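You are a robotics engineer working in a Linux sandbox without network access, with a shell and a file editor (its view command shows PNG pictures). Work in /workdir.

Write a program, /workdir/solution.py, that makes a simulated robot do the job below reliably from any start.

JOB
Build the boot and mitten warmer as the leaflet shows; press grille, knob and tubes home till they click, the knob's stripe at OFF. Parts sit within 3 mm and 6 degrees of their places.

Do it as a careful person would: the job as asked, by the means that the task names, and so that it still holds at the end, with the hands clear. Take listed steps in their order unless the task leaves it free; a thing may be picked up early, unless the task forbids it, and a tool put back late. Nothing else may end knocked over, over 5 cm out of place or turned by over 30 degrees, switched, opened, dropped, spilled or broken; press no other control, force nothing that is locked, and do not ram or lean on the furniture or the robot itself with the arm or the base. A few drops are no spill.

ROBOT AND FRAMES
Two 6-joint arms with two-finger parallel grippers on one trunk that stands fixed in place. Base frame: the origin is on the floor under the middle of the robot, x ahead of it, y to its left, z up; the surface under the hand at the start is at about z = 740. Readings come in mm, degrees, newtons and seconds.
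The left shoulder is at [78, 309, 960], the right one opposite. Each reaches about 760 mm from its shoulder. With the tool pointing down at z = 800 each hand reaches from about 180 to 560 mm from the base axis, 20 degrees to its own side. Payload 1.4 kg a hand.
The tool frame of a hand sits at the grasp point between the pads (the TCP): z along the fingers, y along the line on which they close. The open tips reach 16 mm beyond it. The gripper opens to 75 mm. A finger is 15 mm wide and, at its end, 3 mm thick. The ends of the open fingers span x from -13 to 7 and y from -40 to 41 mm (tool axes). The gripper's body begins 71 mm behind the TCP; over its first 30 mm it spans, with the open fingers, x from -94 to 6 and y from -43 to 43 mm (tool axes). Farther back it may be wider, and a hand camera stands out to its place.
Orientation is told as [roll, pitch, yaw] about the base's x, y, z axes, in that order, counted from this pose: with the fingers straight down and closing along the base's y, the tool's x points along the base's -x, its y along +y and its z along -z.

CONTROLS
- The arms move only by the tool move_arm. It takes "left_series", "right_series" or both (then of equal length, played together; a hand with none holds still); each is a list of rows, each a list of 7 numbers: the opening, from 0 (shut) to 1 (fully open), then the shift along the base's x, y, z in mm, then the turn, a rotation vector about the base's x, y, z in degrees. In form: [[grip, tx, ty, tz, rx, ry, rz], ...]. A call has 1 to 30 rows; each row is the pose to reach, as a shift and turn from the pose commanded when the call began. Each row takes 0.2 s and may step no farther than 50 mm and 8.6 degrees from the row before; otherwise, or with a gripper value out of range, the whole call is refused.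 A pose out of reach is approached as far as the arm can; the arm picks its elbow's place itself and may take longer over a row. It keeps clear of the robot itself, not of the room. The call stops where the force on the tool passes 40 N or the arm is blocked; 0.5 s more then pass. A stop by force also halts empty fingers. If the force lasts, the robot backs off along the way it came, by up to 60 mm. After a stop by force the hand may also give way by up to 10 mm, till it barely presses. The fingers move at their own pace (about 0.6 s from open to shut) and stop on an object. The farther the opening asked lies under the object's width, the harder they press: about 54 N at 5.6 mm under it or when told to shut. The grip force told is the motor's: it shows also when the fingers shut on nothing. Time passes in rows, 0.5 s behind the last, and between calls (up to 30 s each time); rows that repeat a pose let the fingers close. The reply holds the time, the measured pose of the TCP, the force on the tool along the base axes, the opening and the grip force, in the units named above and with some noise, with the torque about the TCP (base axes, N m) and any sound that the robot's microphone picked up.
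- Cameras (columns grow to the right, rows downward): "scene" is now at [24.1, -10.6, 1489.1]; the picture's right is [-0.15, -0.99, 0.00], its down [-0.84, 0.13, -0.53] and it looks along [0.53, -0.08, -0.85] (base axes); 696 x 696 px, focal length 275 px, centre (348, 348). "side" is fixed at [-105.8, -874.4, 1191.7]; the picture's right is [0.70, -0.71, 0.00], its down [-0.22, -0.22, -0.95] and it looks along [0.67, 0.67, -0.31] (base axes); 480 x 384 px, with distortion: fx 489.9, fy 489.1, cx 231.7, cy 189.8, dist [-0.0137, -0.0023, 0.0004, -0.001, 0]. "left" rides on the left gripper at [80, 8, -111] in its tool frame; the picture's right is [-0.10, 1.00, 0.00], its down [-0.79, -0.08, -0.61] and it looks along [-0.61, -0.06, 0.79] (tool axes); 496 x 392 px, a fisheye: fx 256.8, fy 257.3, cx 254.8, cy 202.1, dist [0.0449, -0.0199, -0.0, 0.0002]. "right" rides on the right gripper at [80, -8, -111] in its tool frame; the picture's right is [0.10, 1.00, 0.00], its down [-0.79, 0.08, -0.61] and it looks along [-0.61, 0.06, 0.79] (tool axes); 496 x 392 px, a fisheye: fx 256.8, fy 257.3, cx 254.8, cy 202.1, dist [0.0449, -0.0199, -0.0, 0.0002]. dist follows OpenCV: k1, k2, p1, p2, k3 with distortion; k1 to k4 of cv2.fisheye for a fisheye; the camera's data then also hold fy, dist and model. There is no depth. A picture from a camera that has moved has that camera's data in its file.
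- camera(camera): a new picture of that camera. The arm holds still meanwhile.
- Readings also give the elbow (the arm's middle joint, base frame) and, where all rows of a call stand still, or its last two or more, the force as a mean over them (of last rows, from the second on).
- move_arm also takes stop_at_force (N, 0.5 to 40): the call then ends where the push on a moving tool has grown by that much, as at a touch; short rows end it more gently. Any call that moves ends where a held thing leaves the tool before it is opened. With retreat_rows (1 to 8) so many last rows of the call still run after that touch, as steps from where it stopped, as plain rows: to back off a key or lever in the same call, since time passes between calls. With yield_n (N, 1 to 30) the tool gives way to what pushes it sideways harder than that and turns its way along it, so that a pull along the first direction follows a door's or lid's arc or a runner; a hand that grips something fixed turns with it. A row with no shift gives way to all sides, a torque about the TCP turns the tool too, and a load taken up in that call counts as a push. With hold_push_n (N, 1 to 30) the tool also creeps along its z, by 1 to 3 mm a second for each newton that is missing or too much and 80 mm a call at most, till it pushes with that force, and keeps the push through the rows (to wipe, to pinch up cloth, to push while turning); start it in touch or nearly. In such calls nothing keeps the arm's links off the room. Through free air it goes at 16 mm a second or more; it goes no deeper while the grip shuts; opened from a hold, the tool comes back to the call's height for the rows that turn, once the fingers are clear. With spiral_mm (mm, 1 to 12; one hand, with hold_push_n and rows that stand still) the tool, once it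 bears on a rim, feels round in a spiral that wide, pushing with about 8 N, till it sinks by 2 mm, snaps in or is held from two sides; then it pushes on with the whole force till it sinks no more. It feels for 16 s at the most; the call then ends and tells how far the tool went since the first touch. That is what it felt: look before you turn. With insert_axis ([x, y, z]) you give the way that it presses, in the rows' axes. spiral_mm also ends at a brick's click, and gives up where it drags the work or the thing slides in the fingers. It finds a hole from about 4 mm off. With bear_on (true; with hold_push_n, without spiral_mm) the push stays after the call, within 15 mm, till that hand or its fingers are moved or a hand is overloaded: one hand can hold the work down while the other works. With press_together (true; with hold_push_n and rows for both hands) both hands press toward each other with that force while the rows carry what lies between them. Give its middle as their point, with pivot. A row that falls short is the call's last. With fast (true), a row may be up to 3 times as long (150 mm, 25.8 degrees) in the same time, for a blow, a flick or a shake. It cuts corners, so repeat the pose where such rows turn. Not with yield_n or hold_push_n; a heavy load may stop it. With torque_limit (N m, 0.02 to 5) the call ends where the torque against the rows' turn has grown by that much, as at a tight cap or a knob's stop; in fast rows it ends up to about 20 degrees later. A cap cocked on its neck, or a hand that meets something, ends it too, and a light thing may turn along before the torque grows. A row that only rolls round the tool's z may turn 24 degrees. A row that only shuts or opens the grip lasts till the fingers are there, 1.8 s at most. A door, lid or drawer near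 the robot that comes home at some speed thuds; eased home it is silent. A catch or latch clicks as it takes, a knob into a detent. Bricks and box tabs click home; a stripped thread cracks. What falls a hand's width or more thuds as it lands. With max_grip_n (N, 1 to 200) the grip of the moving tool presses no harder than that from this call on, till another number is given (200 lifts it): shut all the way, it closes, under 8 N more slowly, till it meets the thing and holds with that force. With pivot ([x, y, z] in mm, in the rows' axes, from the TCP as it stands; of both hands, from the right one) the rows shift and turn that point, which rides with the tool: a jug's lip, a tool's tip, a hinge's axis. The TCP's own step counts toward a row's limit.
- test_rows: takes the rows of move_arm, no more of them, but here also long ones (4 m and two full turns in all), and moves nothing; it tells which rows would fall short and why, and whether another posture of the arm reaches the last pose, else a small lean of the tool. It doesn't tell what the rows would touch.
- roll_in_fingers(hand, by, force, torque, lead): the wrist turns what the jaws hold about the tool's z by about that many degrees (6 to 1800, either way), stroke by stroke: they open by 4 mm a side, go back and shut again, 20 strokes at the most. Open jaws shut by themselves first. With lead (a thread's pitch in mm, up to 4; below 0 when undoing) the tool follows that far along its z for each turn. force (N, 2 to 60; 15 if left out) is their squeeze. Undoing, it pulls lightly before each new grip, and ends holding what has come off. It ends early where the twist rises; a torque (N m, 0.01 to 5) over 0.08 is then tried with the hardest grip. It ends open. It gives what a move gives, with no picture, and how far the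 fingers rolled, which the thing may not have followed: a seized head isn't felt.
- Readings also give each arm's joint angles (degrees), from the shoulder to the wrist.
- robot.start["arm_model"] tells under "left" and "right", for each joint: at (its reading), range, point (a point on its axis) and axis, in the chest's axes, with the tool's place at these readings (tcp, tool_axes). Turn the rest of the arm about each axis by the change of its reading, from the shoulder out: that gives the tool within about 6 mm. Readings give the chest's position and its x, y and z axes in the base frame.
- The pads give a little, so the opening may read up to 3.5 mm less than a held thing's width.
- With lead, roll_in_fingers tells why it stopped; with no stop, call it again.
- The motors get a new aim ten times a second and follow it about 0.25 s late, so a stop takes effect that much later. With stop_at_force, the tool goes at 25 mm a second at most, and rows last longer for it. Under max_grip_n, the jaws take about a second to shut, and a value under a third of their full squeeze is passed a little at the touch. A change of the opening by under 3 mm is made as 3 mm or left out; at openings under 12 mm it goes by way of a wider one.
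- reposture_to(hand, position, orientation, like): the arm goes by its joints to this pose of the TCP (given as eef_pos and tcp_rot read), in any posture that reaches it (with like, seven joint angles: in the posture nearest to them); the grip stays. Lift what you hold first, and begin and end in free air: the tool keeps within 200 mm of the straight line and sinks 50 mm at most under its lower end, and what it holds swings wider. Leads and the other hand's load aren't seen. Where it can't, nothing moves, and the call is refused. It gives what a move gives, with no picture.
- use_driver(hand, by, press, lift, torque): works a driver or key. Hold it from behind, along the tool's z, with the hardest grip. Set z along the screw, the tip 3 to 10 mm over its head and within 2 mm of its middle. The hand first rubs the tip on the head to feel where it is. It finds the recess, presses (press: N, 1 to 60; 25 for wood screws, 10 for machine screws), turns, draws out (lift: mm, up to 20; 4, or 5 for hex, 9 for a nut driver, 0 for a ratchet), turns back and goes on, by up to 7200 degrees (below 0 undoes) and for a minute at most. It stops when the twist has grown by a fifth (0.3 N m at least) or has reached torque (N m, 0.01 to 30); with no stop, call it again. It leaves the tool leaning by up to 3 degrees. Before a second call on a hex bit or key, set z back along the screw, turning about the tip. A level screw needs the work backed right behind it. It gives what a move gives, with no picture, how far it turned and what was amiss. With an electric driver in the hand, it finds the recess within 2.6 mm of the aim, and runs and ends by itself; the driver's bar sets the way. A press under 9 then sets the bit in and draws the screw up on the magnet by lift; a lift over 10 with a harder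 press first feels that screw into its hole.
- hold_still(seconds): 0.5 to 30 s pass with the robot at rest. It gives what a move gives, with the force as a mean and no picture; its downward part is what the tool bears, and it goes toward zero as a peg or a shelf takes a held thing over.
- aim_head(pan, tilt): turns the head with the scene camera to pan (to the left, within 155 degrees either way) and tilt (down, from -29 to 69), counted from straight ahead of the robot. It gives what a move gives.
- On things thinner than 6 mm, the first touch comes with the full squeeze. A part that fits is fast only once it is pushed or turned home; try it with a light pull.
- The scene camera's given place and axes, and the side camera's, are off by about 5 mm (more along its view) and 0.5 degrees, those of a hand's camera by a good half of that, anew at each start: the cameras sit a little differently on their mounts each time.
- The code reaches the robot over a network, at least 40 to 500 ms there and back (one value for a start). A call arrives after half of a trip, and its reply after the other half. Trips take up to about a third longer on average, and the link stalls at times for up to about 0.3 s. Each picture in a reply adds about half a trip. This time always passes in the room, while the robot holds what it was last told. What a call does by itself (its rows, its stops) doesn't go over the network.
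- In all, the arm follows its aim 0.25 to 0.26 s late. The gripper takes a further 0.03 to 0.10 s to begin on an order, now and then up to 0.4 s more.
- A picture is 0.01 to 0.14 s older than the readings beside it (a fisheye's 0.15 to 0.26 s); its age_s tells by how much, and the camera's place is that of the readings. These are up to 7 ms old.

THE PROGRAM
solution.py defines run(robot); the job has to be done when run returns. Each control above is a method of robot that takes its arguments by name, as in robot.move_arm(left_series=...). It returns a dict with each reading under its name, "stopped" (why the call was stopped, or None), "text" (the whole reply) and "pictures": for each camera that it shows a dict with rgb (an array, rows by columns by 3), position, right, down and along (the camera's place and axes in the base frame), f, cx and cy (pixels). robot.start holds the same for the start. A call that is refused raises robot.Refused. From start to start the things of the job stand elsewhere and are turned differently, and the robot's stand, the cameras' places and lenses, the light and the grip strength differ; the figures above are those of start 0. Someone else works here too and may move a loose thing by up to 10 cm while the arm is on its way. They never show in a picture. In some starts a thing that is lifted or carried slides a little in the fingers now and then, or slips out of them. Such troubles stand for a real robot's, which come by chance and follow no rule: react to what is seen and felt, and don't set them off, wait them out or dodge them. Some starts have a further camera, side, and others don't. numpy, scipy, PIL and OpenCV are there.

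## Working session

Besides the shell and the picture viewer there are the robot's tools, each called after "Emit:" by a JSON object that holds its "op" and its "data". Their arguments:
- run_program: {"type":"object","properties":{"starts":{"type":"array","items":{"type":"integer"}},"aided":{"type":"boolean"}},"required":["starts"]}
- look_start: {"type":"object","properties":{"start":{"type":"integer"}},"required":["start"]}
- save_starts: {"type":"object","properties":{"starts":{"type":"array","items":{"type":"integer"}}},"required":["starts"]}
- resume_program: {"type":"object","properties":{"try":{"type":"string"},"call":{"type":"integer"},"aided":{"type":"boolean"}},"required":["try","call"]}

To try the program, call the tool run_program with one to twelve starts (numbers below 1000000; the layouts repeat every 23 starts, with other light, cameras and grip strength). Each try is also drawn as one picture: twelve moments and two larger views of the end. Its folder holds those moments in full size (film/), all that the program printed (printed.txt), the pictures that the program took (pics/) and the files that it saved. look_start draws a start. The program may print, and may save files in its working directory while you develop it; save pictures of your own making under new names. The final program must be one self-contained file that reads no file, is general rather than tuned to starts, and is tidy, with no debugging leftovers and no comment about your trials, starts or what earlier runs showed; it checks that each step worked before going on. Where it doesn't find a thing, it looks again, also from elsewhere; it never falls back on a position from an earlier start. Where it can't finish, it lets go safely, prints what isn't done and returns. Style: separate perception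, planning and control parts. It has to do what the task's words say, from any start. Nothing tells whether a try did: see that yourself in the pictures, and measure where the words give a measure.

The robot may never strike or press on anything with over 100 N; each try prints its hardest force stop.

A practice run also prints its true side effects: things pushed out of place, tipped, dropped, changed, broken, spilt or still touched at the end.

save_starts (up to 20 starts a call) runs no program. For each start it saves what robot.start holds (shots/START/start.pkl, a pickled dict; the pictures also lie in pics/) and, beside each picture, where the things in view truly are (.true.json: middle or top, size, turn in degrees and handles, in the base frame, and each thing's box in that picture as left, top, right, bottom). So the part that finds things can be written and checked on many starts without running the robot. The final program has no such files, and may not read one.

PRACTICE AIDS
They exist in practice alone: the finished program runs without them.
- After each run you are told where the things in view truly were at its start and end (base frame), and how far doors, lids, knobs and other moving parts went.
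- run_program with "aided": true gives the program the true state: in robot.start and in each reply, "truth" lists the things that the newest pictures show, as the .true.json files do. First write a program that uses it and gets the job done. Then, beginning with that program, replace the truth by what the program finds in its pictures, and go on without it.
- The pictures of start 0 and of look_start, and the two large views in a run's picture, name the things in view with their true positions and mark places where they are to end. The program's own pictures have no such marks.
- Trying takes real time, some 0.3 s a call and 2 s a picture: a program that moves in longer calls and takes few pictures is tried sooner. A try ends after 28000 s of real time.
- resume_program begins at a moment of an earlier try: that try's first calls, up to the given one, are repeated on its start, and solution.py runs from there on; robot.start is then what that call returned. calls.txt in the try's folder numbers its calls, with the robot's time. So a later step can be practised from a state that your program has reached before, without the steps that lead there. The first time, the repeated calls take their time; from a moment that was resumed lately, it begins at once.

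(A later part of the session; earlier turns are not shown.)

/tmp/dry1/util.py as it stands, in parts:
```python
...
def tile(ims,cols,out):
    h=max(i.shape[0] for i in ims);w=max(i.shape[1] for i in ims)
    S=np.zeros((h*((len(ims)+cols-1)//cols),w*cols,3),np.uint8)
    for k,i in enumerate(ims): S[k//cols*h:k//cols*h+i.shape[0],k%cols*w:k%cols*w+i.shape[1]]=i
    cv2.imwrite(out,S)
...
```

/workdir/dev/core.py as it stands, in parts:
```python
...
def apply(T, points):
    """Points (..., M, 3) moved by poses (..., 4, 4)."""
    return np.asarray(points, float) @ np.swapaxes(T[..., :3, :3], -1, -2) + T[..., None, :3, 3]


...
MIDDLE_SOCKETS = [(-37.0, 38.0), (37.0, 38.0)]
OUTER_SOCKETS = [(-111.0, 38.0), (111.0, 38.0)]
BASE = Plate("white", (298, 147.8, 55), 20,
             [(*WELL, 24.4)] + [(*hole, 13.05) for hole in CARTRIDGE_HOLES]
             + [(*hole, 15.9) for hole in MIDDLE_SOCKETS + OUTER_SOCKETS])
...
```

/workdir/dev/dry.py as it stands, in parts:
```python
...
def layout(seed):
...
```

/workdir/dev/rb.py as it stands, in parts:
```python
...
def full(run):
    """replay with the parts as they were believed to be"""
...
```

```bash
cd /workdir; cat src/f_perception.py
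```

```text
# ======================================================================================
# Perception: keeping the world model up to date
# ======================================================================================

BRIGHT_INSIDE = np.ones(3)


def area_around(point, reach):
    return np.array([point[:2] - reach, point[:2] + reach]).clip(*WORK_AREA)


def shows_top(view, pose):
    """Whether a view is steep enough for reading the stripe on the knob."""
    return unit(view.eye - origin(pose)) @ pose[:3, 2] > 0.5


def read_stripe(view, pose):
    """The knob's pose turned so that its x axis runs along the stripe; None if none is seen."""
    def paleness(frames, x, y):
        points = apply(frames, np.stack(grid(x, y, KNOB.length / 2 + 0.5), -1))
        pixels = view.pixels(points)
        free = 1 - view.sample(view.hidden, pixels)
        return view.sample(view.rgb, pixels)[..., 1:].mean(-1) * free

    guesses = pose @ turn(2, np.arange(0, 360, 3) * DEG)
    profile = paleness(guesses, np.arange(5.0, 12.5), [-0.7, 0.7]).mean(1)
    usual = np.median(profile)
    if profile.max() < 1.25 * usual + 10:
        return None
    pose = guesses[profile.argmax()]
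    along, across = np.arange(4.0, 12.1), np.arange(-3.6, 3.7, 0.3)
    noise = 0.5 * view.pixel_size(origin(pose))
    for _ in range(2):
        pale = paleness(pose, along, across).reshape(len(along), -1) - usual
        pale = (pale - 0.3 * pale.max(1, keepdims=True)).clip(0) + 1e-6
        weights = np.r_[np.minimum(2 * pale.max(1) / pale.max(), 1) / noise, 1 / 0.8]
        middles = np.r_[pale @ across / pale.sum(1), 0]
        pose = pose @ turn(2, np.arctan(np.polyfit(np.r_[along, 0], middles, 1, w=weights)[0]))
    return pose


def leeway(shape, pose):
    """The covariance of a thing's pose as found from afar, given the ways in which it can lie."""
    if shape is LEAFLET:
        return variances((15, 15, 1), (0, 1, 4))
    if isinstance(shape, Block):
        return carried_over(variances((20, 6, 0.7), (0, 0, 4)), pose, origin(pose))
    if np.abs(pose[2, 2]) > 0.9:
        return variances((6, 6, 1.5), (0.3, 0.3, 0))
    spin, slide = np.r_[0, 0, 0, pose[:3, 2]], np.r_[pose[:3, 2], 0, 0, 0] * 18 * (shape in TUBES)
    kept = np.eye(6) - np.outer(spin, spin)
    return kept @ variances((6, 6, 4), (5, 5, 6)) @ kept + np.outer(slide, slide)


class Perception:
    GOOD_MATCH = 0.4

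    def __init__(self, robot, arms, world, calibration):
        self.robot, self.arms, self.world, self.calibration = robot, arms, world, calibration
        self.table_colours = {name: [] for name in ("scene", *MIRROR)}
        self.finger_looks = dict.fromkeys(MIRROR, 0)
        self.decoys = []            # shapes and poses that proved to be something else

    # ---- taking pictures ----

    def look(self, name):
        """A new view from a camera, calibrated on the base where that shows in it."""
        if name in MIRROR:
            self.arms[name].settle()
        picture = self.robot.camera(camera=name)["pictures"][name]
        if name == "scene":
            told = shift(picture["position"])
            axes = np.array([picture["right"], picture["down"], picture["along"]]).T
            told[:3, :3] = Rotation.from_matrix(axes).as_matrix()
            camera = partial(self.calibration.scene_camera, told)
        else:
            arm = self.arms[name]
            self.calibration.note_posture(name, arm.q)
            camera = partial(self.calibration.hand_camera, name, arm.q, arm.play)
        view = View(picture, camera())
        if name in MIRROR and self.finger_looks[name] < 3:
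            self.calibrate_on_fingers(view, camera, self.arms[name])
        self.hide_arms(view, name)
        colours = self.table_colours[name]
        seen = view.table_colour(self.world.solids())
        if seen is not None:
            colours.append(seen)
        view.balance(np.median(colours, 0) if colours else TABLE_RGB)
        view.shows_base = self.calibrate_on_base(view, camera, name)
        if view.shows_base and name in MIRROR:
            view.mark_rims(*BASE.contours(self.world.base.pose, view.eye))
        return view

    def hide_arms(self, view, name):
        for side, arm in self.arms.items():
            if side == name:
                Fingers(arm.width).hide(view, arm.tool())
            else:
                centres, radii = self.calibration.link_balls(side, arm.q)
                view.hide_balls(centres, radii + 15)
                centres, radii = hand_balls(side, arm.width)
                view.hide_balls(apply(arm.tool(), centres), radii + 12)

    def calibrate_on_fingers(self, view, camera, arm):
        def appears(x):
            tool = self.calibration.tool(arm.side, arm.q, arm.play, x)
            return view.pose @ inverse(camera(x)) @ tool

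        fit = fit_pose([view], Fingers(arm.width), arm.tool(), variances(5, 0.6),
                       reaches=(9, 6, 4, 2, 2), contrast=-BRIGHT_INSIDE)
        if fit.support > 0.6:
            self.calibration.observe(appears, fit.pose, fit.covariance + variances(0.3, 0.2))
            self.finger_looks[arm.side] += 1
            view.pose = camera()

    def calibrate_on_base(self, view, camera, name):
        """Corrects the calibration by how the base appears; tells whether it was seen."""
        def appears(x):
            return view.pose @ inverse(camera(x)) @ self.calibration.base(x)

        def fit_base():
            start = self.world.base.pose
            doubt = self.calibration.uncertainty(appears)
            rough = np.trace(doubt[3:, 3:]) > (1.5 * DEG) ** 2 and name in MIRROR
            if rough:
                start = self.turned_to_fit(view, start, origin(self.arms[name].tool()))
            return fit_pose([view], BASE, start, 9 * doubt + variances(3, 0.5),
                            self.world.solids([self.world.base]), (7, 5, 3, 2, 2), BRIGHT_INSIDE)

        fit = None
        if self.world.base.pose is not None:
            points = BASE.outline(self.world.base.pose, view.eye)[0]
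            shown = view.sees(points, self.world.solids([self.world.base])).mean()
            steepness = unit(view.eye - origin(self.world.base.pose))[2]
            if shown < 0.2 or steepness < 0.2:
                return False
            fit = fit_base()
        if fit is None or fit.support < 0.5:
            if not self.find_base(view):
                return False
            fit = fit_base()
            if fit.support < 0.5:
                return False
        covariance = fit.covariance + variances(0.1, 0.03)
        if self.calibration.surprise(appears, fit.pose, covariance) > 7:
            self.calibration.doubt_base(10, 2)
        self.calibration.observe(appears, fit.pose, covariance)
        self.world.place_base(self.calibration.base())
        view.pose = camera()
        return True

    @staticmethod
    def turned_to_fit(view, pose, pivot):
        """The base's pose, turned about the hand until its outline lies on the white plate."""
        light = cv2.GaussianBlur(view.rgb.min(2), (0, 0), 2)
        for span, step in ((7.5, 1.5), (1.5, 0.5)):
            angles = np.arange(-span, span + 0.1, step) * DEG
            turns = twist(np.stack(grid(0, 0, 0, angles, angles, angles), -1))
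            poses = shift(pivot) @ turns @ shift(-pivot) @ pose
            outwards = 3 * np.cross(BASE.directions, UP)
            inner, outer = (view.pixels(apply(poses, (BASE.points + way)[::3]))
                            for way in (-outwards, outwards))
            free = (1 - view.sample(view.hidden, inner)) * (1 - view.sample(view.hidden, outer))
            steps = np.clip(view.sample(light, inner) - view.sample(light, outer), -40, 40)
            pose = poses[(steps * free).sum(1).argmax()]
        return pose

    def find_base(self, view):
        last = self.world.base.pose
        area = WORK_AREA if last is None else area_around(origin(last), 130)
        stances = BASE.stances()
        if last is not None:
            stances = stances[np.abs(wrap(heading_of(stances) - heading_of(last))) < 60 * DEG]
        score, pose = search(view, BASE, stances, self.world.spots(area, 8), view.hidden, 8)
        if score < self.GOOD_MATCH:
            return False
        fit = fit_pose([view], BASE, pose, variances((10, 10, 0), (0, 0, 5)),
                       reaches=(8, 5, 3, 2, 2), contrast=BRIGHT_INSIDE)
        if fit.support < 0.45:
            return False
        self.calibration.move_base(BASE.on_table(fit.pose))
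        if last is not None:
            self.calibration.doubt_base(15, 3)
        self.world.place_base(self.calibration.base())
        return True

    # ---- loose things ----

    def find_table(self, view):
        x, y = np.meshgrid(*(np.arange(a, b, 5) for a, b in WORK_AREA.T))
        spots = np.stack([x, y, np.full(x.shape, TABLE_HEIGHT)], -1)
        wood = view.sample(view.likeness("table") * (1 - view.hidden), view.pixels(spots))
        wood = cv2.morphologyEx(np.uint8(wood > 0.6), cv2.MORPH_OPEN, np.ones((7, 7)))
        _, labels, stats, _ = cv2.connectedComponentsWithStats(wood)
        large = 1 + np.flatnonzero(stats[1:, cv2.CC_STAT_AREA] > 1000)
        points = np.float32(spots[np.isin(labels, large)][:, :2])
        if len(points):
            self.world.table_edge = cv2.approxPolyDP(cv2.convexHull(points), 6, True)[:, 0]

    def claimed(self, view, thing, on_base=False):
        """An image that marks what is hidden or is known to show something else.

        For a thing on the base, the top of that is left free but for its holes.
        """
        base, blocked = self.world.base, np.zeros_like(view.hidden)
        if on_base:
            view.cover(blocked, apply(base.pose, filled(BASE.hulls[0])), 1)
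            view.cover(blocked, apply(base.pose, BASE.points), -1)
            for hole in BASE.points[BASE.outer_count:].reshape(-1, 40, 3):
                view.cover(blocked, apply(base.pose, hole), 1)
        others = [(other.shape, other.pose)
                  for other in self.world.known([thing, base] if on_base else [thing])
                  if isinstance(thing.shape, Block) or other.shape not in (TUBE_BOARD, NOZZLE_RACK)]
        decoys = [decoy for decoy in self.decoys if decoy[0] is thing.shape and thing.pose is None]
        for shape, pose in others + decoys:
            for hull in shape.hulls:
                view.cover(blocked, apply(pose, hull if len(hull) > 8 else filled(hull)), 1)
        return np.maximum(blocked, view.hidden)

    def is_there(self, view, thing):
        """Whether a thing still is where it is believed to be; None if the view cannot tell."""
        shifts = np.stack(grid(np.arange(-8, 9, 2.0), np.arange(-8, 9, 2.0), 0), -1)
        if view.sees(origin(thing.pose)[None] + thing.shape.seeds).mean() < 0.5:
            return None
        on_base = isinstance(thing.shape, Kind) and self.world.over_base([origin(thing.pose)])[0]
        blocked = self.claimed(view, thing, on_base)
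        scores, shown = match(view, thing.shape, thing.pose, shifts, blocked, 1)
        if shown[len(shown) // 2] < 0.6:
            return True if scores.max() > self.GOOD_MATCH else None
        return bool(scores.max() > 0.25)

    def best_match(self, view, thing, area, fallen):
        """The best score and pose for a thing in an area; fallen, it may also be on the base."""
        shape = thing.shape
        step = 8 if not isinstance(shape, Kind) else 4 if shape in TUBES else 2.5
        spots = self.world.spots(area, step, 8)
        if view.fisheye is not None:
            spots = spots[np.linalg.norm(spots + TABLE_HEIGHT * UP - view.eye, axis=1) < 480]
        blocked = self.claimed(view, thing)
        searches = [(shape.stances(), spots, blocked, 0.0)]
        if fallen and isinstance(shape, Kind):
            spots = self.world.raised(spots)
            searches.append((shape.fallen_stances(), spots, blocked, 0.03))
            spots, blocked = spots[self.world.over_base(spots)], self.claimed(view, thing, True)
            handicap = 0.3 if shape.colour == "grey" else 0.1
            searches += [(shape.stances(), spots, blocked, handicap),
                         (shape.fallen_stances(), spots, blocked, handicap + 0.03)]
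        best = (0.0, None)
        for stances, spots, blocked, handicap in searches:
            if len(stances) and len(spots):
                score, pose = search(view, shape, stances, spots, blocked, step)
                best = (score - handicap, pose) if score - handicap > best[0] else best
        return best

    def find(self, view, thing, area, fallen=False):
        """Searches an area for a thing, also for it fallen over; tells whether it was found."""
        shape = thing.shape
        score, pose = self.best_match(view, thing, area, fallen)
        if score < (0.25 if isinstance(shape, Block) else self.GOOD_MATCH):
            return False
        doubt, solids = leeway(shape, pose), self.world.solids([thing])
        if isinstance(shape, Block):
            pose = fit_widely([view], shape, pose, doubt, solids).pose
        elif view.fisheye is None:
            level = np.diag([1, 1, 0.3, 0.3, 0.3, 1] if isinstance(shape, Kind) else np.ones(6))
            pose = fit_pose([view], shape, pose, level @ doubt @ level, solids, (3, 2, 2)).pose
        turned = read_stripe(view, pose) if shape is KNOB else None
        thing.rest_at(pose if turned is None else turned)
        thing.foot_odds = 0.0
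        return True

    def take_stock(self, view, fallen=False):
        """Checks the loose things that a view shows, and searches it for moved and lost ones."""
        order = (LEAFLET, IMPELLER, KNOB, MITTEN, BOOT, GRILLE, SHORT_TUBE, LONG_TUBE, CARTRIDGE,
                 NOZZLE_RACK, TUBE_BOARD)
        things = self.world.fixtures + self.world.loose()
        things.sort(key=lambda thing: order.index(thing.shape))
        from_afar = view.fisheye is None
        moved = {thing: thing.pose for thing in things if thing.pose is not None
                 and (from_afar or np.linalg.norm(origin(thing.pose) - view.eye) < 380)
                 and self.is_there(view, thing) is False}
        for thing in moved:
            thing.pose = None
        for thing in things:
            if thing in moved:
                if not self.find(view, thing, area_around(origin(moved[thing]), 130), True):
                    thing.pose = moved[thing]
            elif thing.pose is None and (from_afar or isinstance(thing.shape, Kind)):
                nearby = thing.last_place is not None and self.find(
                    view, thing, area_around(thing.last_place, 150), True)
                if not nearby:
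                    self.find(view, thing, WORK_AREA, fallen)
        if from_afar:
            self.tell_boards_apart()

    def tell_boards_apart(self):
        """The two boards look alike from afar; the tubes' one is the one nearer to them."""
        boards = [thing for thing in self.world.fixtures if thing.shape is not LEAFLET]
        tubes = [origin(part.pose) for part in self.world.loose()
                 if part.shape in TUBES and part.pose is not None]
        if len(tubes) == 4 and all(board.pose is not None for board in boards):
            boards.sort(key=lambda board: np.linalg.norm(origin(board.pose) - np.mean(tubes, 0)))
            for board, shape in zip(boards, (TUBE_BOARD, NOZZLE_RACK)):
                board.pose, board.shape = shape.on_table(board.pose), shape

    def measure(self, view, thing):
        """Measures a loose thing from close by; tells whether it is there, None if hidden."""
        solids, wide = self.world.solids([thing]), leeway(thing.shape, thing.pose)
        if view.trace(thing.shape, thing.pose, solids)[3] < 0.3:
            return None
        if thing.doubt is None:
            fit = fit_widely([view], thing.shape, thing.pose, wide, solids)
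        else:
            fit = fit_near_or_far(view, thing.shape, thing.pose, thing.doubt, wide, solids)
        if fit.support < 0.45:
            return False
        if isinstance(thing.shape, Block):
            thing.pose = thing.shape.on_table(fit.pose)
            return True
        if thing.shape in TUBES and abs(fit.pose[2, 2]) < 0.5:
            expected, doubt = self.world.resting(thing.shape, fit.pose)
            rested = fit_pose([view], thing.shape, fit.pose, doubt, solids, (3, 2, 2),
                              expected=expected)
            fit = rested if rested.support > fit.support - 0.1 else fit
        pose = spun_like(fit.pose, thing.pose)
        if thing.shape is KNOB and shows_top(view, pose):
            pose = read_stripe(view, pose)
            if pose is None:
                return False
        thing.pose = pose
        thing.doubt = 4 * fit.covariance + variances(1.5 * view.pixel_size(origin(pose)), 0.4)
        return True

    def study(self, view, part):
        """Measures a part, searching the view if it has moved, and then the things next to it."""
        self.take_stock(view)
        if not self.measure(view, part):
            believed, gone = part.pose, self.is_there(view, part) is False
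            part.lose()
            if not (self.find(view, part, area_around(part.last_place, 130), True)
                    and self.measure(view, part)):
                if gone:
                    self.decoys.append((part.shape, believed))
                part.pose = None if gone else believed
                return False
        for thing in self.world.loose() + self.world.fixtures:
            if thing is not part and thing.pose is not None and thing.shape is not LEAFLET:
                if min(solid.distance(origin(part.pose)) for solid in thing.solids()) < 110:
                    self.measure(view, thing)
        return True

    # ---- parts in the hand and on the base ----

    def measure_held(self, view, part, tool, grasps):
        """The tool's pose in the frame of the part that it holds, found near one of some
        earlier ones; None if the part is not seen."""
        def fit_near(pose):
            near, far = (carried_over(variances((mm, 0.6, mm), (0.7, degrees, 0.7)),
                                      tool @ shift(PINCH), origin(pose))
                         for mm, degrees in ((1.3, 1.5), (6, 7)))
            return fit_near_or_far(view, part.shape, pose, near, far), pose

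        fit, pose = max(map(fit_near, tool @ inverse(np.array(grasps))), key=lambda f: f[0].support)
        if fit.support < 0.45:
            return None
        pose = spun_like(fit.pose, pose)
        turned = read_stripe(view, pose) if part.shape is KNOB and shows_top(view, pose) else None
        if turned is not None and turned[:3, 0] @ pose[:3, 0] > 0.9:
            pose = turned
        return inverse(pose) @ tool

    def measure_seated(self, view, part):
        """Measures a built-in part; tells whether it is in its seat, None if the view cannot."""
        goal = spun_like(self.world.goal(part.seat), part.pose)
        solids = self.world.solids([part])
        lean = 2.5 if part.shape in TUBES and not part.clicked else 0.5
        prior = carried_over(variances((0.6, 0.6, 0.3 if part.clicked else 1.0), (lean, lean, 0)),
                             goal @ shift(0, 0, -part.shape.length / 2), origin(goal))
        fit = fit_pose([view], part.shape, goal, prior, solids, (5, 3, 2, 2))
        if fit.visible < 0.2:
            return None
        _, pixels, normals, _ = view.trace(part.shape, fit.pose, solids)
        colour = view.likeness(SHADES.get(part.shape.colour, part.shape.colour))
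        if (fit.support < 0.4 or view.sample(colour, pixels - 3 * normals).mean() < 0.5
                or difference(goal, fit.pose)[2] > 3.5):
            return False
        if part.shape in TUBES:
            part.pose = spun_like(fit.pose, part.pose)
        if part.shape is KNOB:
            top = apply(goal, 11 * spokes(16) + KNOB.length / 2 * UP)
            in_view = shows_top(view, goal) and view.sees(top, solids).all()
            turned = read_stripe(view, fit.pose) if in_view else None
            if turned is None:
                return None
            part.pose = spun_like(goal, turned)
        return True

    def find_stuck(self, view, part, seat):
        """Looks for a part that has stuck on its way into a seat; tells whether it is there."""
        pose = shift(0, 0, seat.depth / 2) @ self.world.goal(seat)
        fit = fit_widely([view], part.shape, pose, variances((1.5, 1.5, seat.depth / 2), (3, 3, 0)),
                         self.world.solids([part]))
        part.rest_at(spun_like(fit.pose, pose))
        return fit.support > 0.6
```

```bash
cd /workdir; cat src/b_robot.py; cat dev/top.py | head -60; cat dev/util.py
```

```text
# ======================================================================================
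# Model of the robot
# ======================================================================================

MIRROR = {"left": -1.0, "right": 1.0}
OTHER = {"left": "right", "right": "left"}
JOINT_LOW = np.array([-100, -60, 26, -88, 2, -118]) * DEG
JOINT_HIGH = np.array([110, 118, 175, 88, 178, 118]) * DEG
STIFFNESS = np.array([80, 80, 80, 10, 10, 10]) * 1000.0      # N mm per radian
FLEX = np.array([6, 7, 6, 5, 4, 4]) / 100       # of the links, as a share of the motors' give
SHOULDER_OFFSET, UPPER_ARM, WRIST_LINK = 20.0, 264.0, 74.0
FOREARM = np.array([-60.0, 0.0, 245.0])
WRIST_TO_TOOL = np.array([44.0, 0.0, 166.3])
LINK_MASSES = ((1.3, (0, 0, 132)), (1.0, (-30, 0, 122)), (0.45, (0, 0, 37)), (0.37, (0, 0, 0)),
               (0.73, (15, 0, 82)))                          # kg, and where it is centred
FULL_OPENING = 75.0
POINTING_DOWN = turn(1, np.pi)
PINCH = np.array([0.0, 0.0, 8.0])           # the spot of the pads that is set on a part
TRUNK = [Solid(shift(0, 0, 1200), (60, 330)), Solid(shift(50, 0, 875), (120, 425, 22))]
BODY_ROOM = [Solid(shift(50, 0, 800), (140, 425, 100)),     # what the hand is not let into
             *(Solid(shift(60, y, 950), (80, 60)) for y in (-300, 300))]


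def shoulder(side):
    return np.array([60.0, -300.0 * MIRROR[side], 960.0])


def link_frames(side, q):
    """The frames of the six joints and of the tool, for joint angles (..., 6)."""
    s = MIRROR[side]
    frames = [shift(shoulder(side)) @ turn(2, s * q[..., 0])]
    for j, link in ((1, [SHOULDER_OFFSET, 0, 0]), (2, [0, 0, UPPER_ARM]), (3, FOREARM)):
        frames.append(frames[-1] @ shift(link) @ turn(1, q[..., j]))
    frames.append(frames[-1] @ shift(0, 0, WRIST_LINK) @ turn(0, s * (q[..., 4] - np.pi / 2)))
    frames.append(frames[-1] @ turn(2, s * q[..., 5]))
    frames.append(frames[-1] @ shift(WRIST_TO_TOOL))
    return frames


def forward(side, q):
    return link_frames(side, q)[-1]


def solve_joints(side, T):
    """Joint angles for tool poses; out of reach, the elbow's lies under its limit."""
    s = MIRROR[side]
    wrist = origin(T) - T[..., :3, :3] @ WRIST_TO_TOOL - shoulder(side)
    azimuth = np.arctan2(wrist[..., 1], wrist[..., 0])
    M = turn(2, -azimuth) @ T
    pitch = np.arctan2(M[..., 0, 2], M[..., 2, 2]) % (2 * np.pi)
    u = np.hypot(wrist[..., 0], wrist[..., 1]) - SHOULDER_OFFSET - WRIST_LINK * np.sin(pitch)
    v = wrist[..., 2] - WRIST_LINK * np.cos(pitch)
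    fore = np.linalg.norm(FOREARM)
    cosine = (u * u + v * v - UPPER_ARM ** 2 - fore ** 2) / (2 * UPPER_ARM * fore)
    bend = np.arccos(np.clip(cosine, -1, 1))
    lift = np.arctan2(u, v) - np.arctan2(fore * np.sin(bend), UPPER_ARM + fore * np.cos(bend))
    elbow = bend + np.arctan2(-FOREARM[0], FOREARM[2])
    return np.stack([s * azimuth, lift, elbow, pitch - lift - elbow,
                     np.pi / 2 + s * np.arcsin(np.clip(-M[..., 1, 2], -1, 1)),
                     s * np.arctan2(M[..., 1, 0], M[..., 1, 1])], -1)


def joint_margin(q):
    """How many degrees the joints are from their limits; a nearly straight elbow counts less."""
    room = np.minimum(q - JOINT_LOW, JOINT_HIGH - q) / DEG
    room[..., 2] = np.minimum(room[..., 2], ((q[..., 2] - JOINT_LOW[2]) / DEG - 2) / 3)
    return room.min(-1)


def drawn_in(q, elbow):
    """Postures with the wrist drawn towards the shoulder until the elbow is bent to an angle."""
    return q + np.multiply.outer(np.maximum(elbow - q[..., 2], 0), [0, -0.49, 1, -0.51, 0, 0])


def joint_axes(side, frames):
    s = MIRROR[side]
    return [sign * frames[j][..., :3, axis]
            for j, (axis, sign) in enumerate(((2, s), (1, 1), (1, 1), (1, 1), (0, s), (2, s)))]


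def joint_torques(side, q, force, point):
    """The joint torques (N mm) with which the hand exerts a force at a point."""
    frames = link_frames(side, q)
    return np.array([axis @ np.cross(point - origin(frames[j]), force)
                     for j, axis in enumerate(joint_axes(side, frames))])


def gravity_torques(side, q):
    """Roughly the torques (N m) that the arm's own weight puts on its joints."""
    frames = link_frames(side, q)
    axes = joint_axes(side, frames)
    torques, weight, moment = np.zeros(q.shape), 0, 0
    for j, (mass, centre) in reversed(list(enumerate(LINK_MASSES, 1))):
        weight += 9.81 * mass
        moment = moment + 9.81 * mass * apply(frames[j], [centre])[..., 0, :]
        lever = (moment - weight * origin(frames[j])) / 1000
        torques[..., j] = axes[j][..., 1] * lever[..., 0] - axes[j][..., 0] * lever[..., 1]
    return torques


def tool_pose(heading, tilt):
    """The tool at the origin, its fingers leaning from straight down towards a heading."""
    return turn(2, heading) @ turn(1, -np.asarray(tilt, float)) @ POINTING_DOWN


def finger_thickness(z):
    return np.interp(z, [-50, 16], [25, 3])


def finger_balls():
    """Balls (x, y, z, radius) that fill a finger, y counted outwards from its pad."""
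    balls = []
    for z in (14.5, 11, 6, 0, -7, -15, -24, -35, -48, -61):
        r = min(finger_thickness(z) / 2, 12)
        back = np.interp(z, [-58, -36, 8, 16], [-94, -50, -14, -7])
        count = int(np.ceil((7 - back - 2 * r) / max(1.6 * r, 5))) + 1
        balls += [(x, r, z, r) for x in np.linspace(back + r, 7 - r, count)]
    return np.array(balls)


FINGER_BALLS = finger_balls()


def nominal_camera(side):
    """The hand camera's pose in the tool frame as designed."""
    s = -MIRROR[side]
    axes = np.array([[-0.0973 * s, 0.9953, 0], [-0.787, -0.0766 * s, -0.612],
                     [-0.6095, -0.0595 * s, 0.7905]]).T
    T = shift(80, 8 * s, -111.5)
    T[:3, :3] = Rotation.from_matrix(axes).as_matrix()
    return T


def hand_balls(side, opening):
    """Centres, in the tool frame, and radii of balls that fill the hand and its camera.

    With several openings, there is a set of centres for each.
    """
    fingers = np.r_[FINGER_BALLS, FINGER_BALLS * [1, -1, 1, 1]]
    body = [(x, y, -80, 13) for x in (-83, -57, -31, -5) for y in (-32, -11, 11, 32)]
    body += [(-44, 0, z, 32) for z in (-105, -130, -155)] + [(-84, 0, -100, 20)]
    body += [(x, -8 * MIRROR[side], -119, 9) for x in (-4, 12, 28, 44, 60)]
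    camera = apply(nominal_camera(side), np.stack(grid([-6, 6], [-6, 6], [-14, -2]), -1))
    balls = np.r_[fingers, body, np.c_[camera, np.full(8, 7.5)]]
    apart = np.zeros((len(balls), 3))
    apart[:len(fingers), 1] = np.sign(fingers[:, 1]) / 2
    return balls[:, :3] + np.multiply.outer(opening, apart), balls[:, 3]


LINK_BALLS = (
    (1, [(0, 0, z, 42) for z in (90, 150, 210)] + [(0, 0, 264, 58)]),
    (2, [(-55, 0, z, 40) for z in (10, 60, 110, 160, 205)] + [(-60, 0, 245, 45)]),
    (3, [(-62, 0, 74, 40), (-35, 0, 55, 38), (0, 0, 35, 38), (0, 0, 74, 42)]),
)


def link_balls(side, q):
    """Centres and radii of balls that fill the arm between shoulder and hand."""
    frames = link_frames(side, q)
    centres = [apply(frames[j], np.array(balls)[:, :3]) for j, balls in LINK_BALLS]
    radii = np.array([ball[3] for _, balls in LINK_BALLS for ball in balls], float)
    return np.concatenate(centres, -2), radii
import sys; sys.path.insert(0,'/workdir/dev')
from util import *
# top view of the true layouts
ims=[];S=0.55
for i in map(int,sys.argv[1:]):
    im=np.full((int(700*S),int(1300*S),3),235,np.uint8)
    px=lambda P:np.int32(np.c_[(650-P[:,1])*S,(900-P[:,0])*S])
    th=sorted(truth(i),key=lambda t:0 if 'board' in t['name'] or 'rack' in t['name'] or 'base' in t['name'] else 1)
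    for t in th:
        if t['name'] not in SH: continue
        s,T=tshape(t);col=dict(white=(255,255,255),pine=(120,180,220),yellow=(0,220,220),teal=(120,120,0),red=(0,0,220),dark=(40,40,40),grey=(140,140,140),blue=(220,80,0),orange=(0,120,255))[s.colour]
        for h in s.hulls: cv2.fillConvexPoly(im,cv2.convexHull(px(apply(T,h))),col)
        if s is BASE:
            for x,y in MIDDLE_SOCKETS+OUTER_SOCKETS: cv2.circle(im,tuple(px(apply(T,[(x,y,0)]))[0].tolist()),8,(0,0,0),1)
    cv2.putText(im,str(i),(5,20),0,.7,(0,0,0),2);cv2.rectangle(im,(0,0),im.shape[1::-1],(0,0,0));ims.append(im)
tile(ims,2,'/workdir/view/a.png')
import sys,os,pickle,json,glob,time
sys.path.insert(0,'/workdir/dev')
from core import *
np.set_printoptions(precision=2,suppress=True,linewidth=220)
def truth(i):
    th={}
    for f in glob.glob(f'/workdir/shots/{i}/pics/*.true.json'):
        for t in json.load(open(f))['things']: th[(t['name'],tuple(t['centre']))]=t
    return list(th.values())
def tpose(t):
    T=shift(t['centre'])@turn(2,t['yaw']*DEG)
    return T@turn(0,t["tilt"]*DEG) if t['tilt'] else T
def told(c):
    T=shift(c['position']);T[:3,:3]=Rotation.from_matrix(np.array([c['right'],c['down'],c['along']]).T).as_matrix();return T
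def rq(r,side): return np.radians(np.array(r[side+'_joint angles'])[[0,1,3,4,5,6]])
def start(i): return pickle.load(open(f'/workdir/shots/{i}/start.pkl','rb'))
def oldlog(f):
    log=pickle.load(open(f,'rb'));last=None;out=[];prev=None
    for kind,side,p,R,r in log:
        if kind in('move','start'): prev=last;last=r
        else: out.append((side,r['pictures'][side],last,prev))
    return out
def canvas(view,S=2,gamma=.75):
    im=(255*(np.clip(view.rgb,0,255)/255.)**gamma).astype(np.uint8)[:,:,::-1].copy()
    return cv2.resize(im,None,fx=S,fy=S,interpolation=cv2.INTER_CUBIC)
def dots(im,view,P,col,S=2,r=0):
    for u in view.pixels(P):
        if abs(u).max()<3000: cv2.circle(im,tuple(int(v) for v in np.round((u+.5)*S-.5)),r,col,-1)
def tile(ims,cols,out):
    h=max(i.shape[0] for i in ims);w=max(i.shape[1] for i in ims)
    S=np.zeros((h*((len(ims)+cols-1)//cols),w*cols,3),np.uint8)
    for k,i in enumerate(ims): S[k//cols*h:k//cols*h+i.shape[0],k%cols*w:k%cols*w+i.shape[1]]=i
    cv2.imwrite(out,S)
SH={'fan impeller':IMPELLER,'fan grille':GRILLE,'timer knob':KNOB,'charcoal cartridge':CARTRIDGE,'short air tube':SHORT_TUBE,'long air tube':LONG_TUBE,'mitten nozzle':MITTEN,'boot nozzle':BOOT,'blower base':BASE,'tube board':TUBE_BOARD,'nozzle rack':NOZZLE_RACK}
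def tshape(t):
    s=SH[t['name']];T=tpose(t)
    if isinstance(s,Block): T[2,3]=s.top
    return s,T
def calls(run):
    f=open(f'/workdir/runs/{run}/calls.pkl','rb');out=[]
    while True:
        try: out.append(pickle.load(f))
        except EOFError: return out
class Stub:
    def camera(s,camera): return s.reply
def replay(run,until=10**9):
    """yields n, builder, camera name, view for all pictures of a run (base and calibration only)"""
    C=calls(run);r=Stub();r.start=C[0][2];b=Builder(r)
    for n,(name,kw,rep) in enumerate(C[1:until],1):
        if name=='camera':
            r.reply=rep;v=b.eyes.look(kw['camera']);yield n,b,kw['camera'],v
        else:
            for s in MIRROR:
                if s+'_series' in kw: b.arms[s].read(rep);b.arms[s].command=b.arms[s].q
def crop(v,P,half,S=6):
    u=v.pixels(np.array(P,float));x,y=int(u[0]),int(u[1])
    return lambda im: cv2.copyMakeBorder(im,half*S,half*S,half*S,half*S,0)[y*S:(y+2*half)*S,x*S:(x+2*half)*S][::-1,::-1]
```

```bash
cd /workdir; cat src/h_control.py
```

```text
# ======================================================================================
# Control of one arm
# ======================================================================================

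class Blocked(Exception):
    """An arm could not make a move."""


class Arm:
    """Moves one hand.  Poses are true ones, except for `command`, which is as the motors see it."""

    ROWS_A_CALL = 30
    DITHER = np.array([1, 1, -1, 1, 1, 1]) * 0.5 * DEG      # shakes the joints free of friction

    def __init__(self, robot, side, calibration):
        self.robot, self.side, self.calibration = robot, side, calibration
        self.q, self.play, self.bias = None, np.zeros(6), np.zeros(6)
        self.width, self.overstretched = None, False
        self.sounds = []            # of latches, each with the posture in which it was heard
        self.read(robot.start)
        self.command = self.q.copy()
        self.opening = self.width

    def read(self, reply):
        pose = shift(reply[self.side + "_eef_pos"])
        pose[:3, :3] = Rotation.from_euler("xyz", reply[self.side + "_tcp_rot"], True).as_matrix()
        q = solve_joints(self.side, pose @ POINTING_DOWN)
        if self.q is not None:
            self.play = np.clip(self.play + (q - self.q) / (0.15 * DEG), -1, 1)
        self.q, self.width = q, reply[self.side + "_width"]
        self.overstretched = reply[self.side + "_joint angles"][3] < 20
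        self.sounds += [(sound, q) for sound in re.findall("snap|pop", reply.get("heard") or "")]

    def listen(self):
        """The sounds since the last time, each with the place of the hand."""
        sounds, self.sounds = self.sounds, []
        return [(sound, origin(self.calibration.tool(self.side, q))) for sound, q in sounds]

    def tool(self):
        return self.calibration.tool(self.side, self.q - FLEX * (self.command - self.q), self.play)

    def joints_for(self, pose):
        return self.calibration.joints(self.side, pose, self.play)

    def send(self, postures, opening=None):
        """Commands some postures, one a row."""
        postures = np.clip(drawn_in(np.array(postures), JOINT_LOW[2]), JOINT_LOW, JOINT_HIGH)
        self.opening = self.opening if opening is None else opening
        rows, last = [], self.command
        for q in postures:
            step = difference(forward(self.side, last), forward(self.side, q))
            far, turned = np.linalg.norm(step.reshape(2, 3), axis=1)
            count = int(max(far / 46, turned / (8 * DEG))) + 1
            rows += list(np.linspace(last, q, count + 1)[1:])
            last = q
        for k in range(0, len(rows), self.ROWS_A_CALL):
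            q = np.array(rows[k:k + self.ROWS_A_CALL])
            steps = difference(forward(self.side, self.command), forward(self.side, q))
            grip = np.full(len(q), np.clip(self.opening / FULL_OPENING, 0, 1))
            series = np.c_[grip, steps[:, :3], steps[:, 3:] / DEG].tolist()
            reply = self.robot.move_arm(**{self.side + "_series": series})
            self.command = q[-1]
            self.read(reply)
            if reply["stopped"] or "out of reach" in reply["text"] or self.overstretched:
                self.resync()
                raise Blocked(reply["stopped"] or "a pose is out of reach")

    def resync(self):
        """Makes the robot's commanded pose, which a stop leaves unknown, the present one.

        An elbow that is straight, or has snapped through, is bent and raised on that occasion.
        """
        self.command = self.q
        if self.overstretched:
            self.command = drawn_in(self.q, 75 * DEG) + np.array([0, -14, 0, 14, 0, 0]) * DEG
        self.bias = np.zeros(6)
        pose = forward(self.side, self.command)
        turns = Rotation.from_matrix((pose @ inverse(POINTING_DOWN))[:3, :3]).as_euler("xyz", True)
        with suppress(self.robot.Refused):
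            self.read(self.robot.reposture_to(hand=self.side, position=origin(pose).tolist(),
                                              orientation=turns.tolist(),
                                              like=np.insert(self.command / DEG, 2, 0).tolist()))

    def settle(self):
        """Waits until the arm is at rest even in a picture, which lags behind the readings."""
        self.read(self.robot.hold_still(seconds=0.5))

    def set_opening(self, opening):
        self.send([self.command], opening)

    def follow(self, postures, gaps, opening=None):
        """Goes along a planned way, the slower the nearer it comes to things."""
        tools = forward(self.side, postures)
        steps = difference(tools[:-1], tools[1:])
        far = np.linalg.norm(steps[:, :3], axis=1)
        turned = np.linalg.norm(steps[:, 3:], axis=1)
        pace = np.clip(0.9 * np.minimum(gaps[:-1], gaps[1:]), 12, 44)
        time = np.r_[0, np.cumsum(np.maximum(far / pace, turned / (pace / 44 * 7.8 * DEG)) + 1e-6)]
        moments = np.linspace(0, time[-1], int(time[-1]) + 2)[1:]
        self.bias = np.zeros(6)
        self.send(np.stack([np.interp(moments, time, joint) for joint in postures.T], -1), opening)
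        if np.abs(difference(tools[-1], forward(self.side, self.q))[:3]).max() > 25:
            self.resync()
            raise Blocked("the arm fell short of its way")

    def pushing(self, force, point):
        """By how much the command must lead the joints for a point of the tool to exert a force."""
        point = apply(self.tool(), [point])[0]
        return joint_torques(self.side, self.q, force, point) * (1 + FLEX) / STIFFNESS

    def steer(self, stages, point=PINCH, dither=1.0, circling=0.0):
        """Goes straight through stages: a pose, a downward force at a point, a number of rows.

        With `circling`, a level force of that size goes round and round meanwhile.
        """
        pose, postures = self.tool(), []
        lead = self.command - self.joints_for(pose)
        for next_pose, force, rows in stages:
            shares = np.arange(1, rows + 1) / rows
            next_lead = self.pushing(-force * UP, point) + self.bias
            postures += list(self.joints_for(between(pose, next_pose, shares))
                             + lead + shares[:, None] * (next_lead - lead))
            pose, lead = next_pose, next_lead
        row = np.arange(len(postures))
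        fading = np.clip(row[::-1] / 3, 0, 1)[:, None]
        sideways = np.array([self.pushing(np.eye(3)[k], point) for k in (0, 1)])
        round_about = np.c_[np.cos(row * np.pi / 3), np.sin(row * np.pi / 3)] @ sideways
        shaking = (-1.0) ** row[:, None] * self.DITHER
        self.send(postures + fading * (dither * shaking + circling * round_about))

    def hover(self, pose, rows=3):
        """Goes to a pose in free air, and learns by how much the joints fall short there."""
        self.steer([(pose, 0, rows), (pose, 0, 5)])
        self.bias = self.bias + 0.6 * np.clip(self.joints_for(pose) - self.q, -DEG, DEG)

    def relax(self):
        """Takes all force off whatever the hand holds or touches."""
        self.steer([(self.tool(), 0, 5)], dither=0.6)

    def rise(self, by, along=None):
        """Goes up as far as the joints allow, by default along the pads."""
        tool = self.tool()
        heights = np.linspace(by, 0, 11)
        poses = shift(heights[:, None] * (rising(tool) if along is None else along)) @ tool
        margins = joint_margin(self.joints_for(poses))
        k = np.argmax(margins >= min(margins[-1], 0))
        self.steer([(poses[k], 0, int(heights[k] / 8) + 1)], dither=0)


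class Insertion:
    """Feels a held part into its seat.  Offsets are those of its foot from the seat's mouth."""

    HOVER = 7.0
    TOUCH = 3.0                     # N
    RUBS = (1.1, 1.6, 2.2)
    PRESSES = (21.0, 27.0)

    def __init__(self, arm, grasp, goal, seat):
        to_foot = shift(0, 0, -seat.kind.length / 2)
        self.arm, self.goal, self.depth = arm, goal, seat.depth
        self.at_mouth = shift(0, 0, seat.depth) @ goal @ grasp
        self.foot = origin(inverse(grasp) @ to_foot)
        self.mouth = apply(self.at_mouth, [self.foot])[0]
        self.tolerance = min(0.45 * seat.depth, 8)

    def tool_at(self, aside, height):
        return shift(*aside[:2], height) @ self.at_mouth

    def offset(self):
        return apply(self.arm.tool(), [self.foot])[0] - self.mouth

    def steer(self, aside, stages, **options):
        stages = [(self.tool_at(aside, height), force, rows) for height, force, rows in stages]
        self.arm.steer(stages, self.foot, **options)
        return self.offset()[2]

    def is_in(self, by=None):
        offset = self.offset()
        return -offset[2] > (by or self.depth - self.tolerance) and np.linalg.norm(offset[:2]) < 14

    def seek(self, aside):
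        """Sets the part down and rubs it round until it drops in; tells whether it did."""
        self.arm.hover(self.tool_at(aside, self.HOVER))
        rim = 0.0
        height = self.steer(aside, [(-1, 0, 6), (-1, self.TOUCH, 5)])
        for force in (*self.RUBS, None):
            if height < rim - 2.5:
                height = rim = self.sink(-self.depth, 1.3 * self.TOUCH)
            if self.is_in() or force is None or np.linalg.norm(self.offset()[:2] - aside[:2]) > 7:
                break
            rim = height if abs(height - rim) > 2.5 else rim
            height = self.steer(aside, [(rim - 1, self.TOUCH, 14)], dither=0, circling=force)
        return self.is_in()

    def mount(self, aside):
        """Lowers a nozzle into its tube; tells whether it has entered.

        A small sideways push unlatches a tube, so the nozzle is neither rubbed round nor
        pushed to the bottom, but is left to sink the rest of the way by its weight.
        """
        self.arm.hover(self.tool_at(aside, self.HOVER))
        self.steer(aside, [(-4.5, 0, 6), (-4.5, 0, 5)])
        self.sink(4.5 - self.depth, 0)
        return self.is_in(5.5)

    def sink(self, floor, force):
        """Lowers the part from where it has got to."""
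        aside = self.offset()
        rows = int(np.clip((aside[2] - floor) / 2, 1, 8))
        return self.steer(aside, [(floor, 0, rows), (floor, force, 7)])

    def withdraw(self):
        here = self.offset()
        self.steer(here, [(here[2], 0, 3), (max(here[2], 0) + SEAT_RISE, 0, 4)], dither=0.5)

    def press(self):
        """Presses and eases off, and again harder if the part has not snapped in."""
        here = self.offset()
        for force in self.PRESSES:
            stages = [(here[2], force, 7), (here[2], force, 3), (here[2], 0, 8)]
            try:
                self.steer(here, stages, dither=0.6)
            except Blocked:
                self.steer(here, [(here[2], 0, 5)], dither=0.6)
            if self.arm.sounds and self.arm.sounds[-1][0] == "snap":
                break

    def resists_pull(self):
        here = self.offset()
        lifted = self.steer(here, [(here[2], -4, 3), (here[2], -4, 5)]) - here[2]
        self.steer(here, [(here[2], 0, 4), (here[2], self.TOUCH, 3), (here[2], 0, 3)])
        return lifted < 2.5
```

```bash
cd /workdir/dev; cat > dtop.py <<'EOF'
"""top views of dry-run layouts: python dtop.py seeds"""
import sys
from dry import *
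ims=[];S=0.55
for i in map(int,sys.argv[1:]):
    im=np.full((int(700*S),int(1300*S),3),235,np.uint8)
    px=lambda P:np.int32(np.c_[(650-P[:,1])*S,(900-P[:,0])*S])
    st,placed=layout(i)
    for s,T in sorted(placed,key=lambda p:not isinstance(p[0],Block)):
        col=dict(white=(255,255,255),pine=(120,180,220),yellow=(0,220,220),teal=(120,120,0),red=(0,0,220),dark=(40,40,40),grey=(140,140,140),blue=(220,80,0),orange=(0,120,255))[s.colour]
        for h in s.hulls: cv2.fillConvexPoly(im,cv2.convexHull(px(apply(T,h))),col)
        if s is BASE:
            for x,y in MIDDLE_SOCKETS+OUTER_SOCKETS: cv2.circle(im,tuple(px(apply(T,[(x,y,0)]))[0].tolist()),8,(0,0,0),1)
    for y in (-300,300):
        for r in (560,640): cv2.circle(im,tuple(px(np.array([[60,y]]))[0].tolist()),int(r*S),(180,180,255),1)
    cv2.putText(im,f'{i} {st[:2]}',(5,20),0,.7,(0,0,0),2);cv2.rectangle(im,(0,0),im.shape[1::-1],(0,0,0));ims.append(im)
tile(ims,2,'/workdir/view/a.png')
EOF
python dtop.py 101 117 119 133 134 158 203 205
```

```text
(no output)
```

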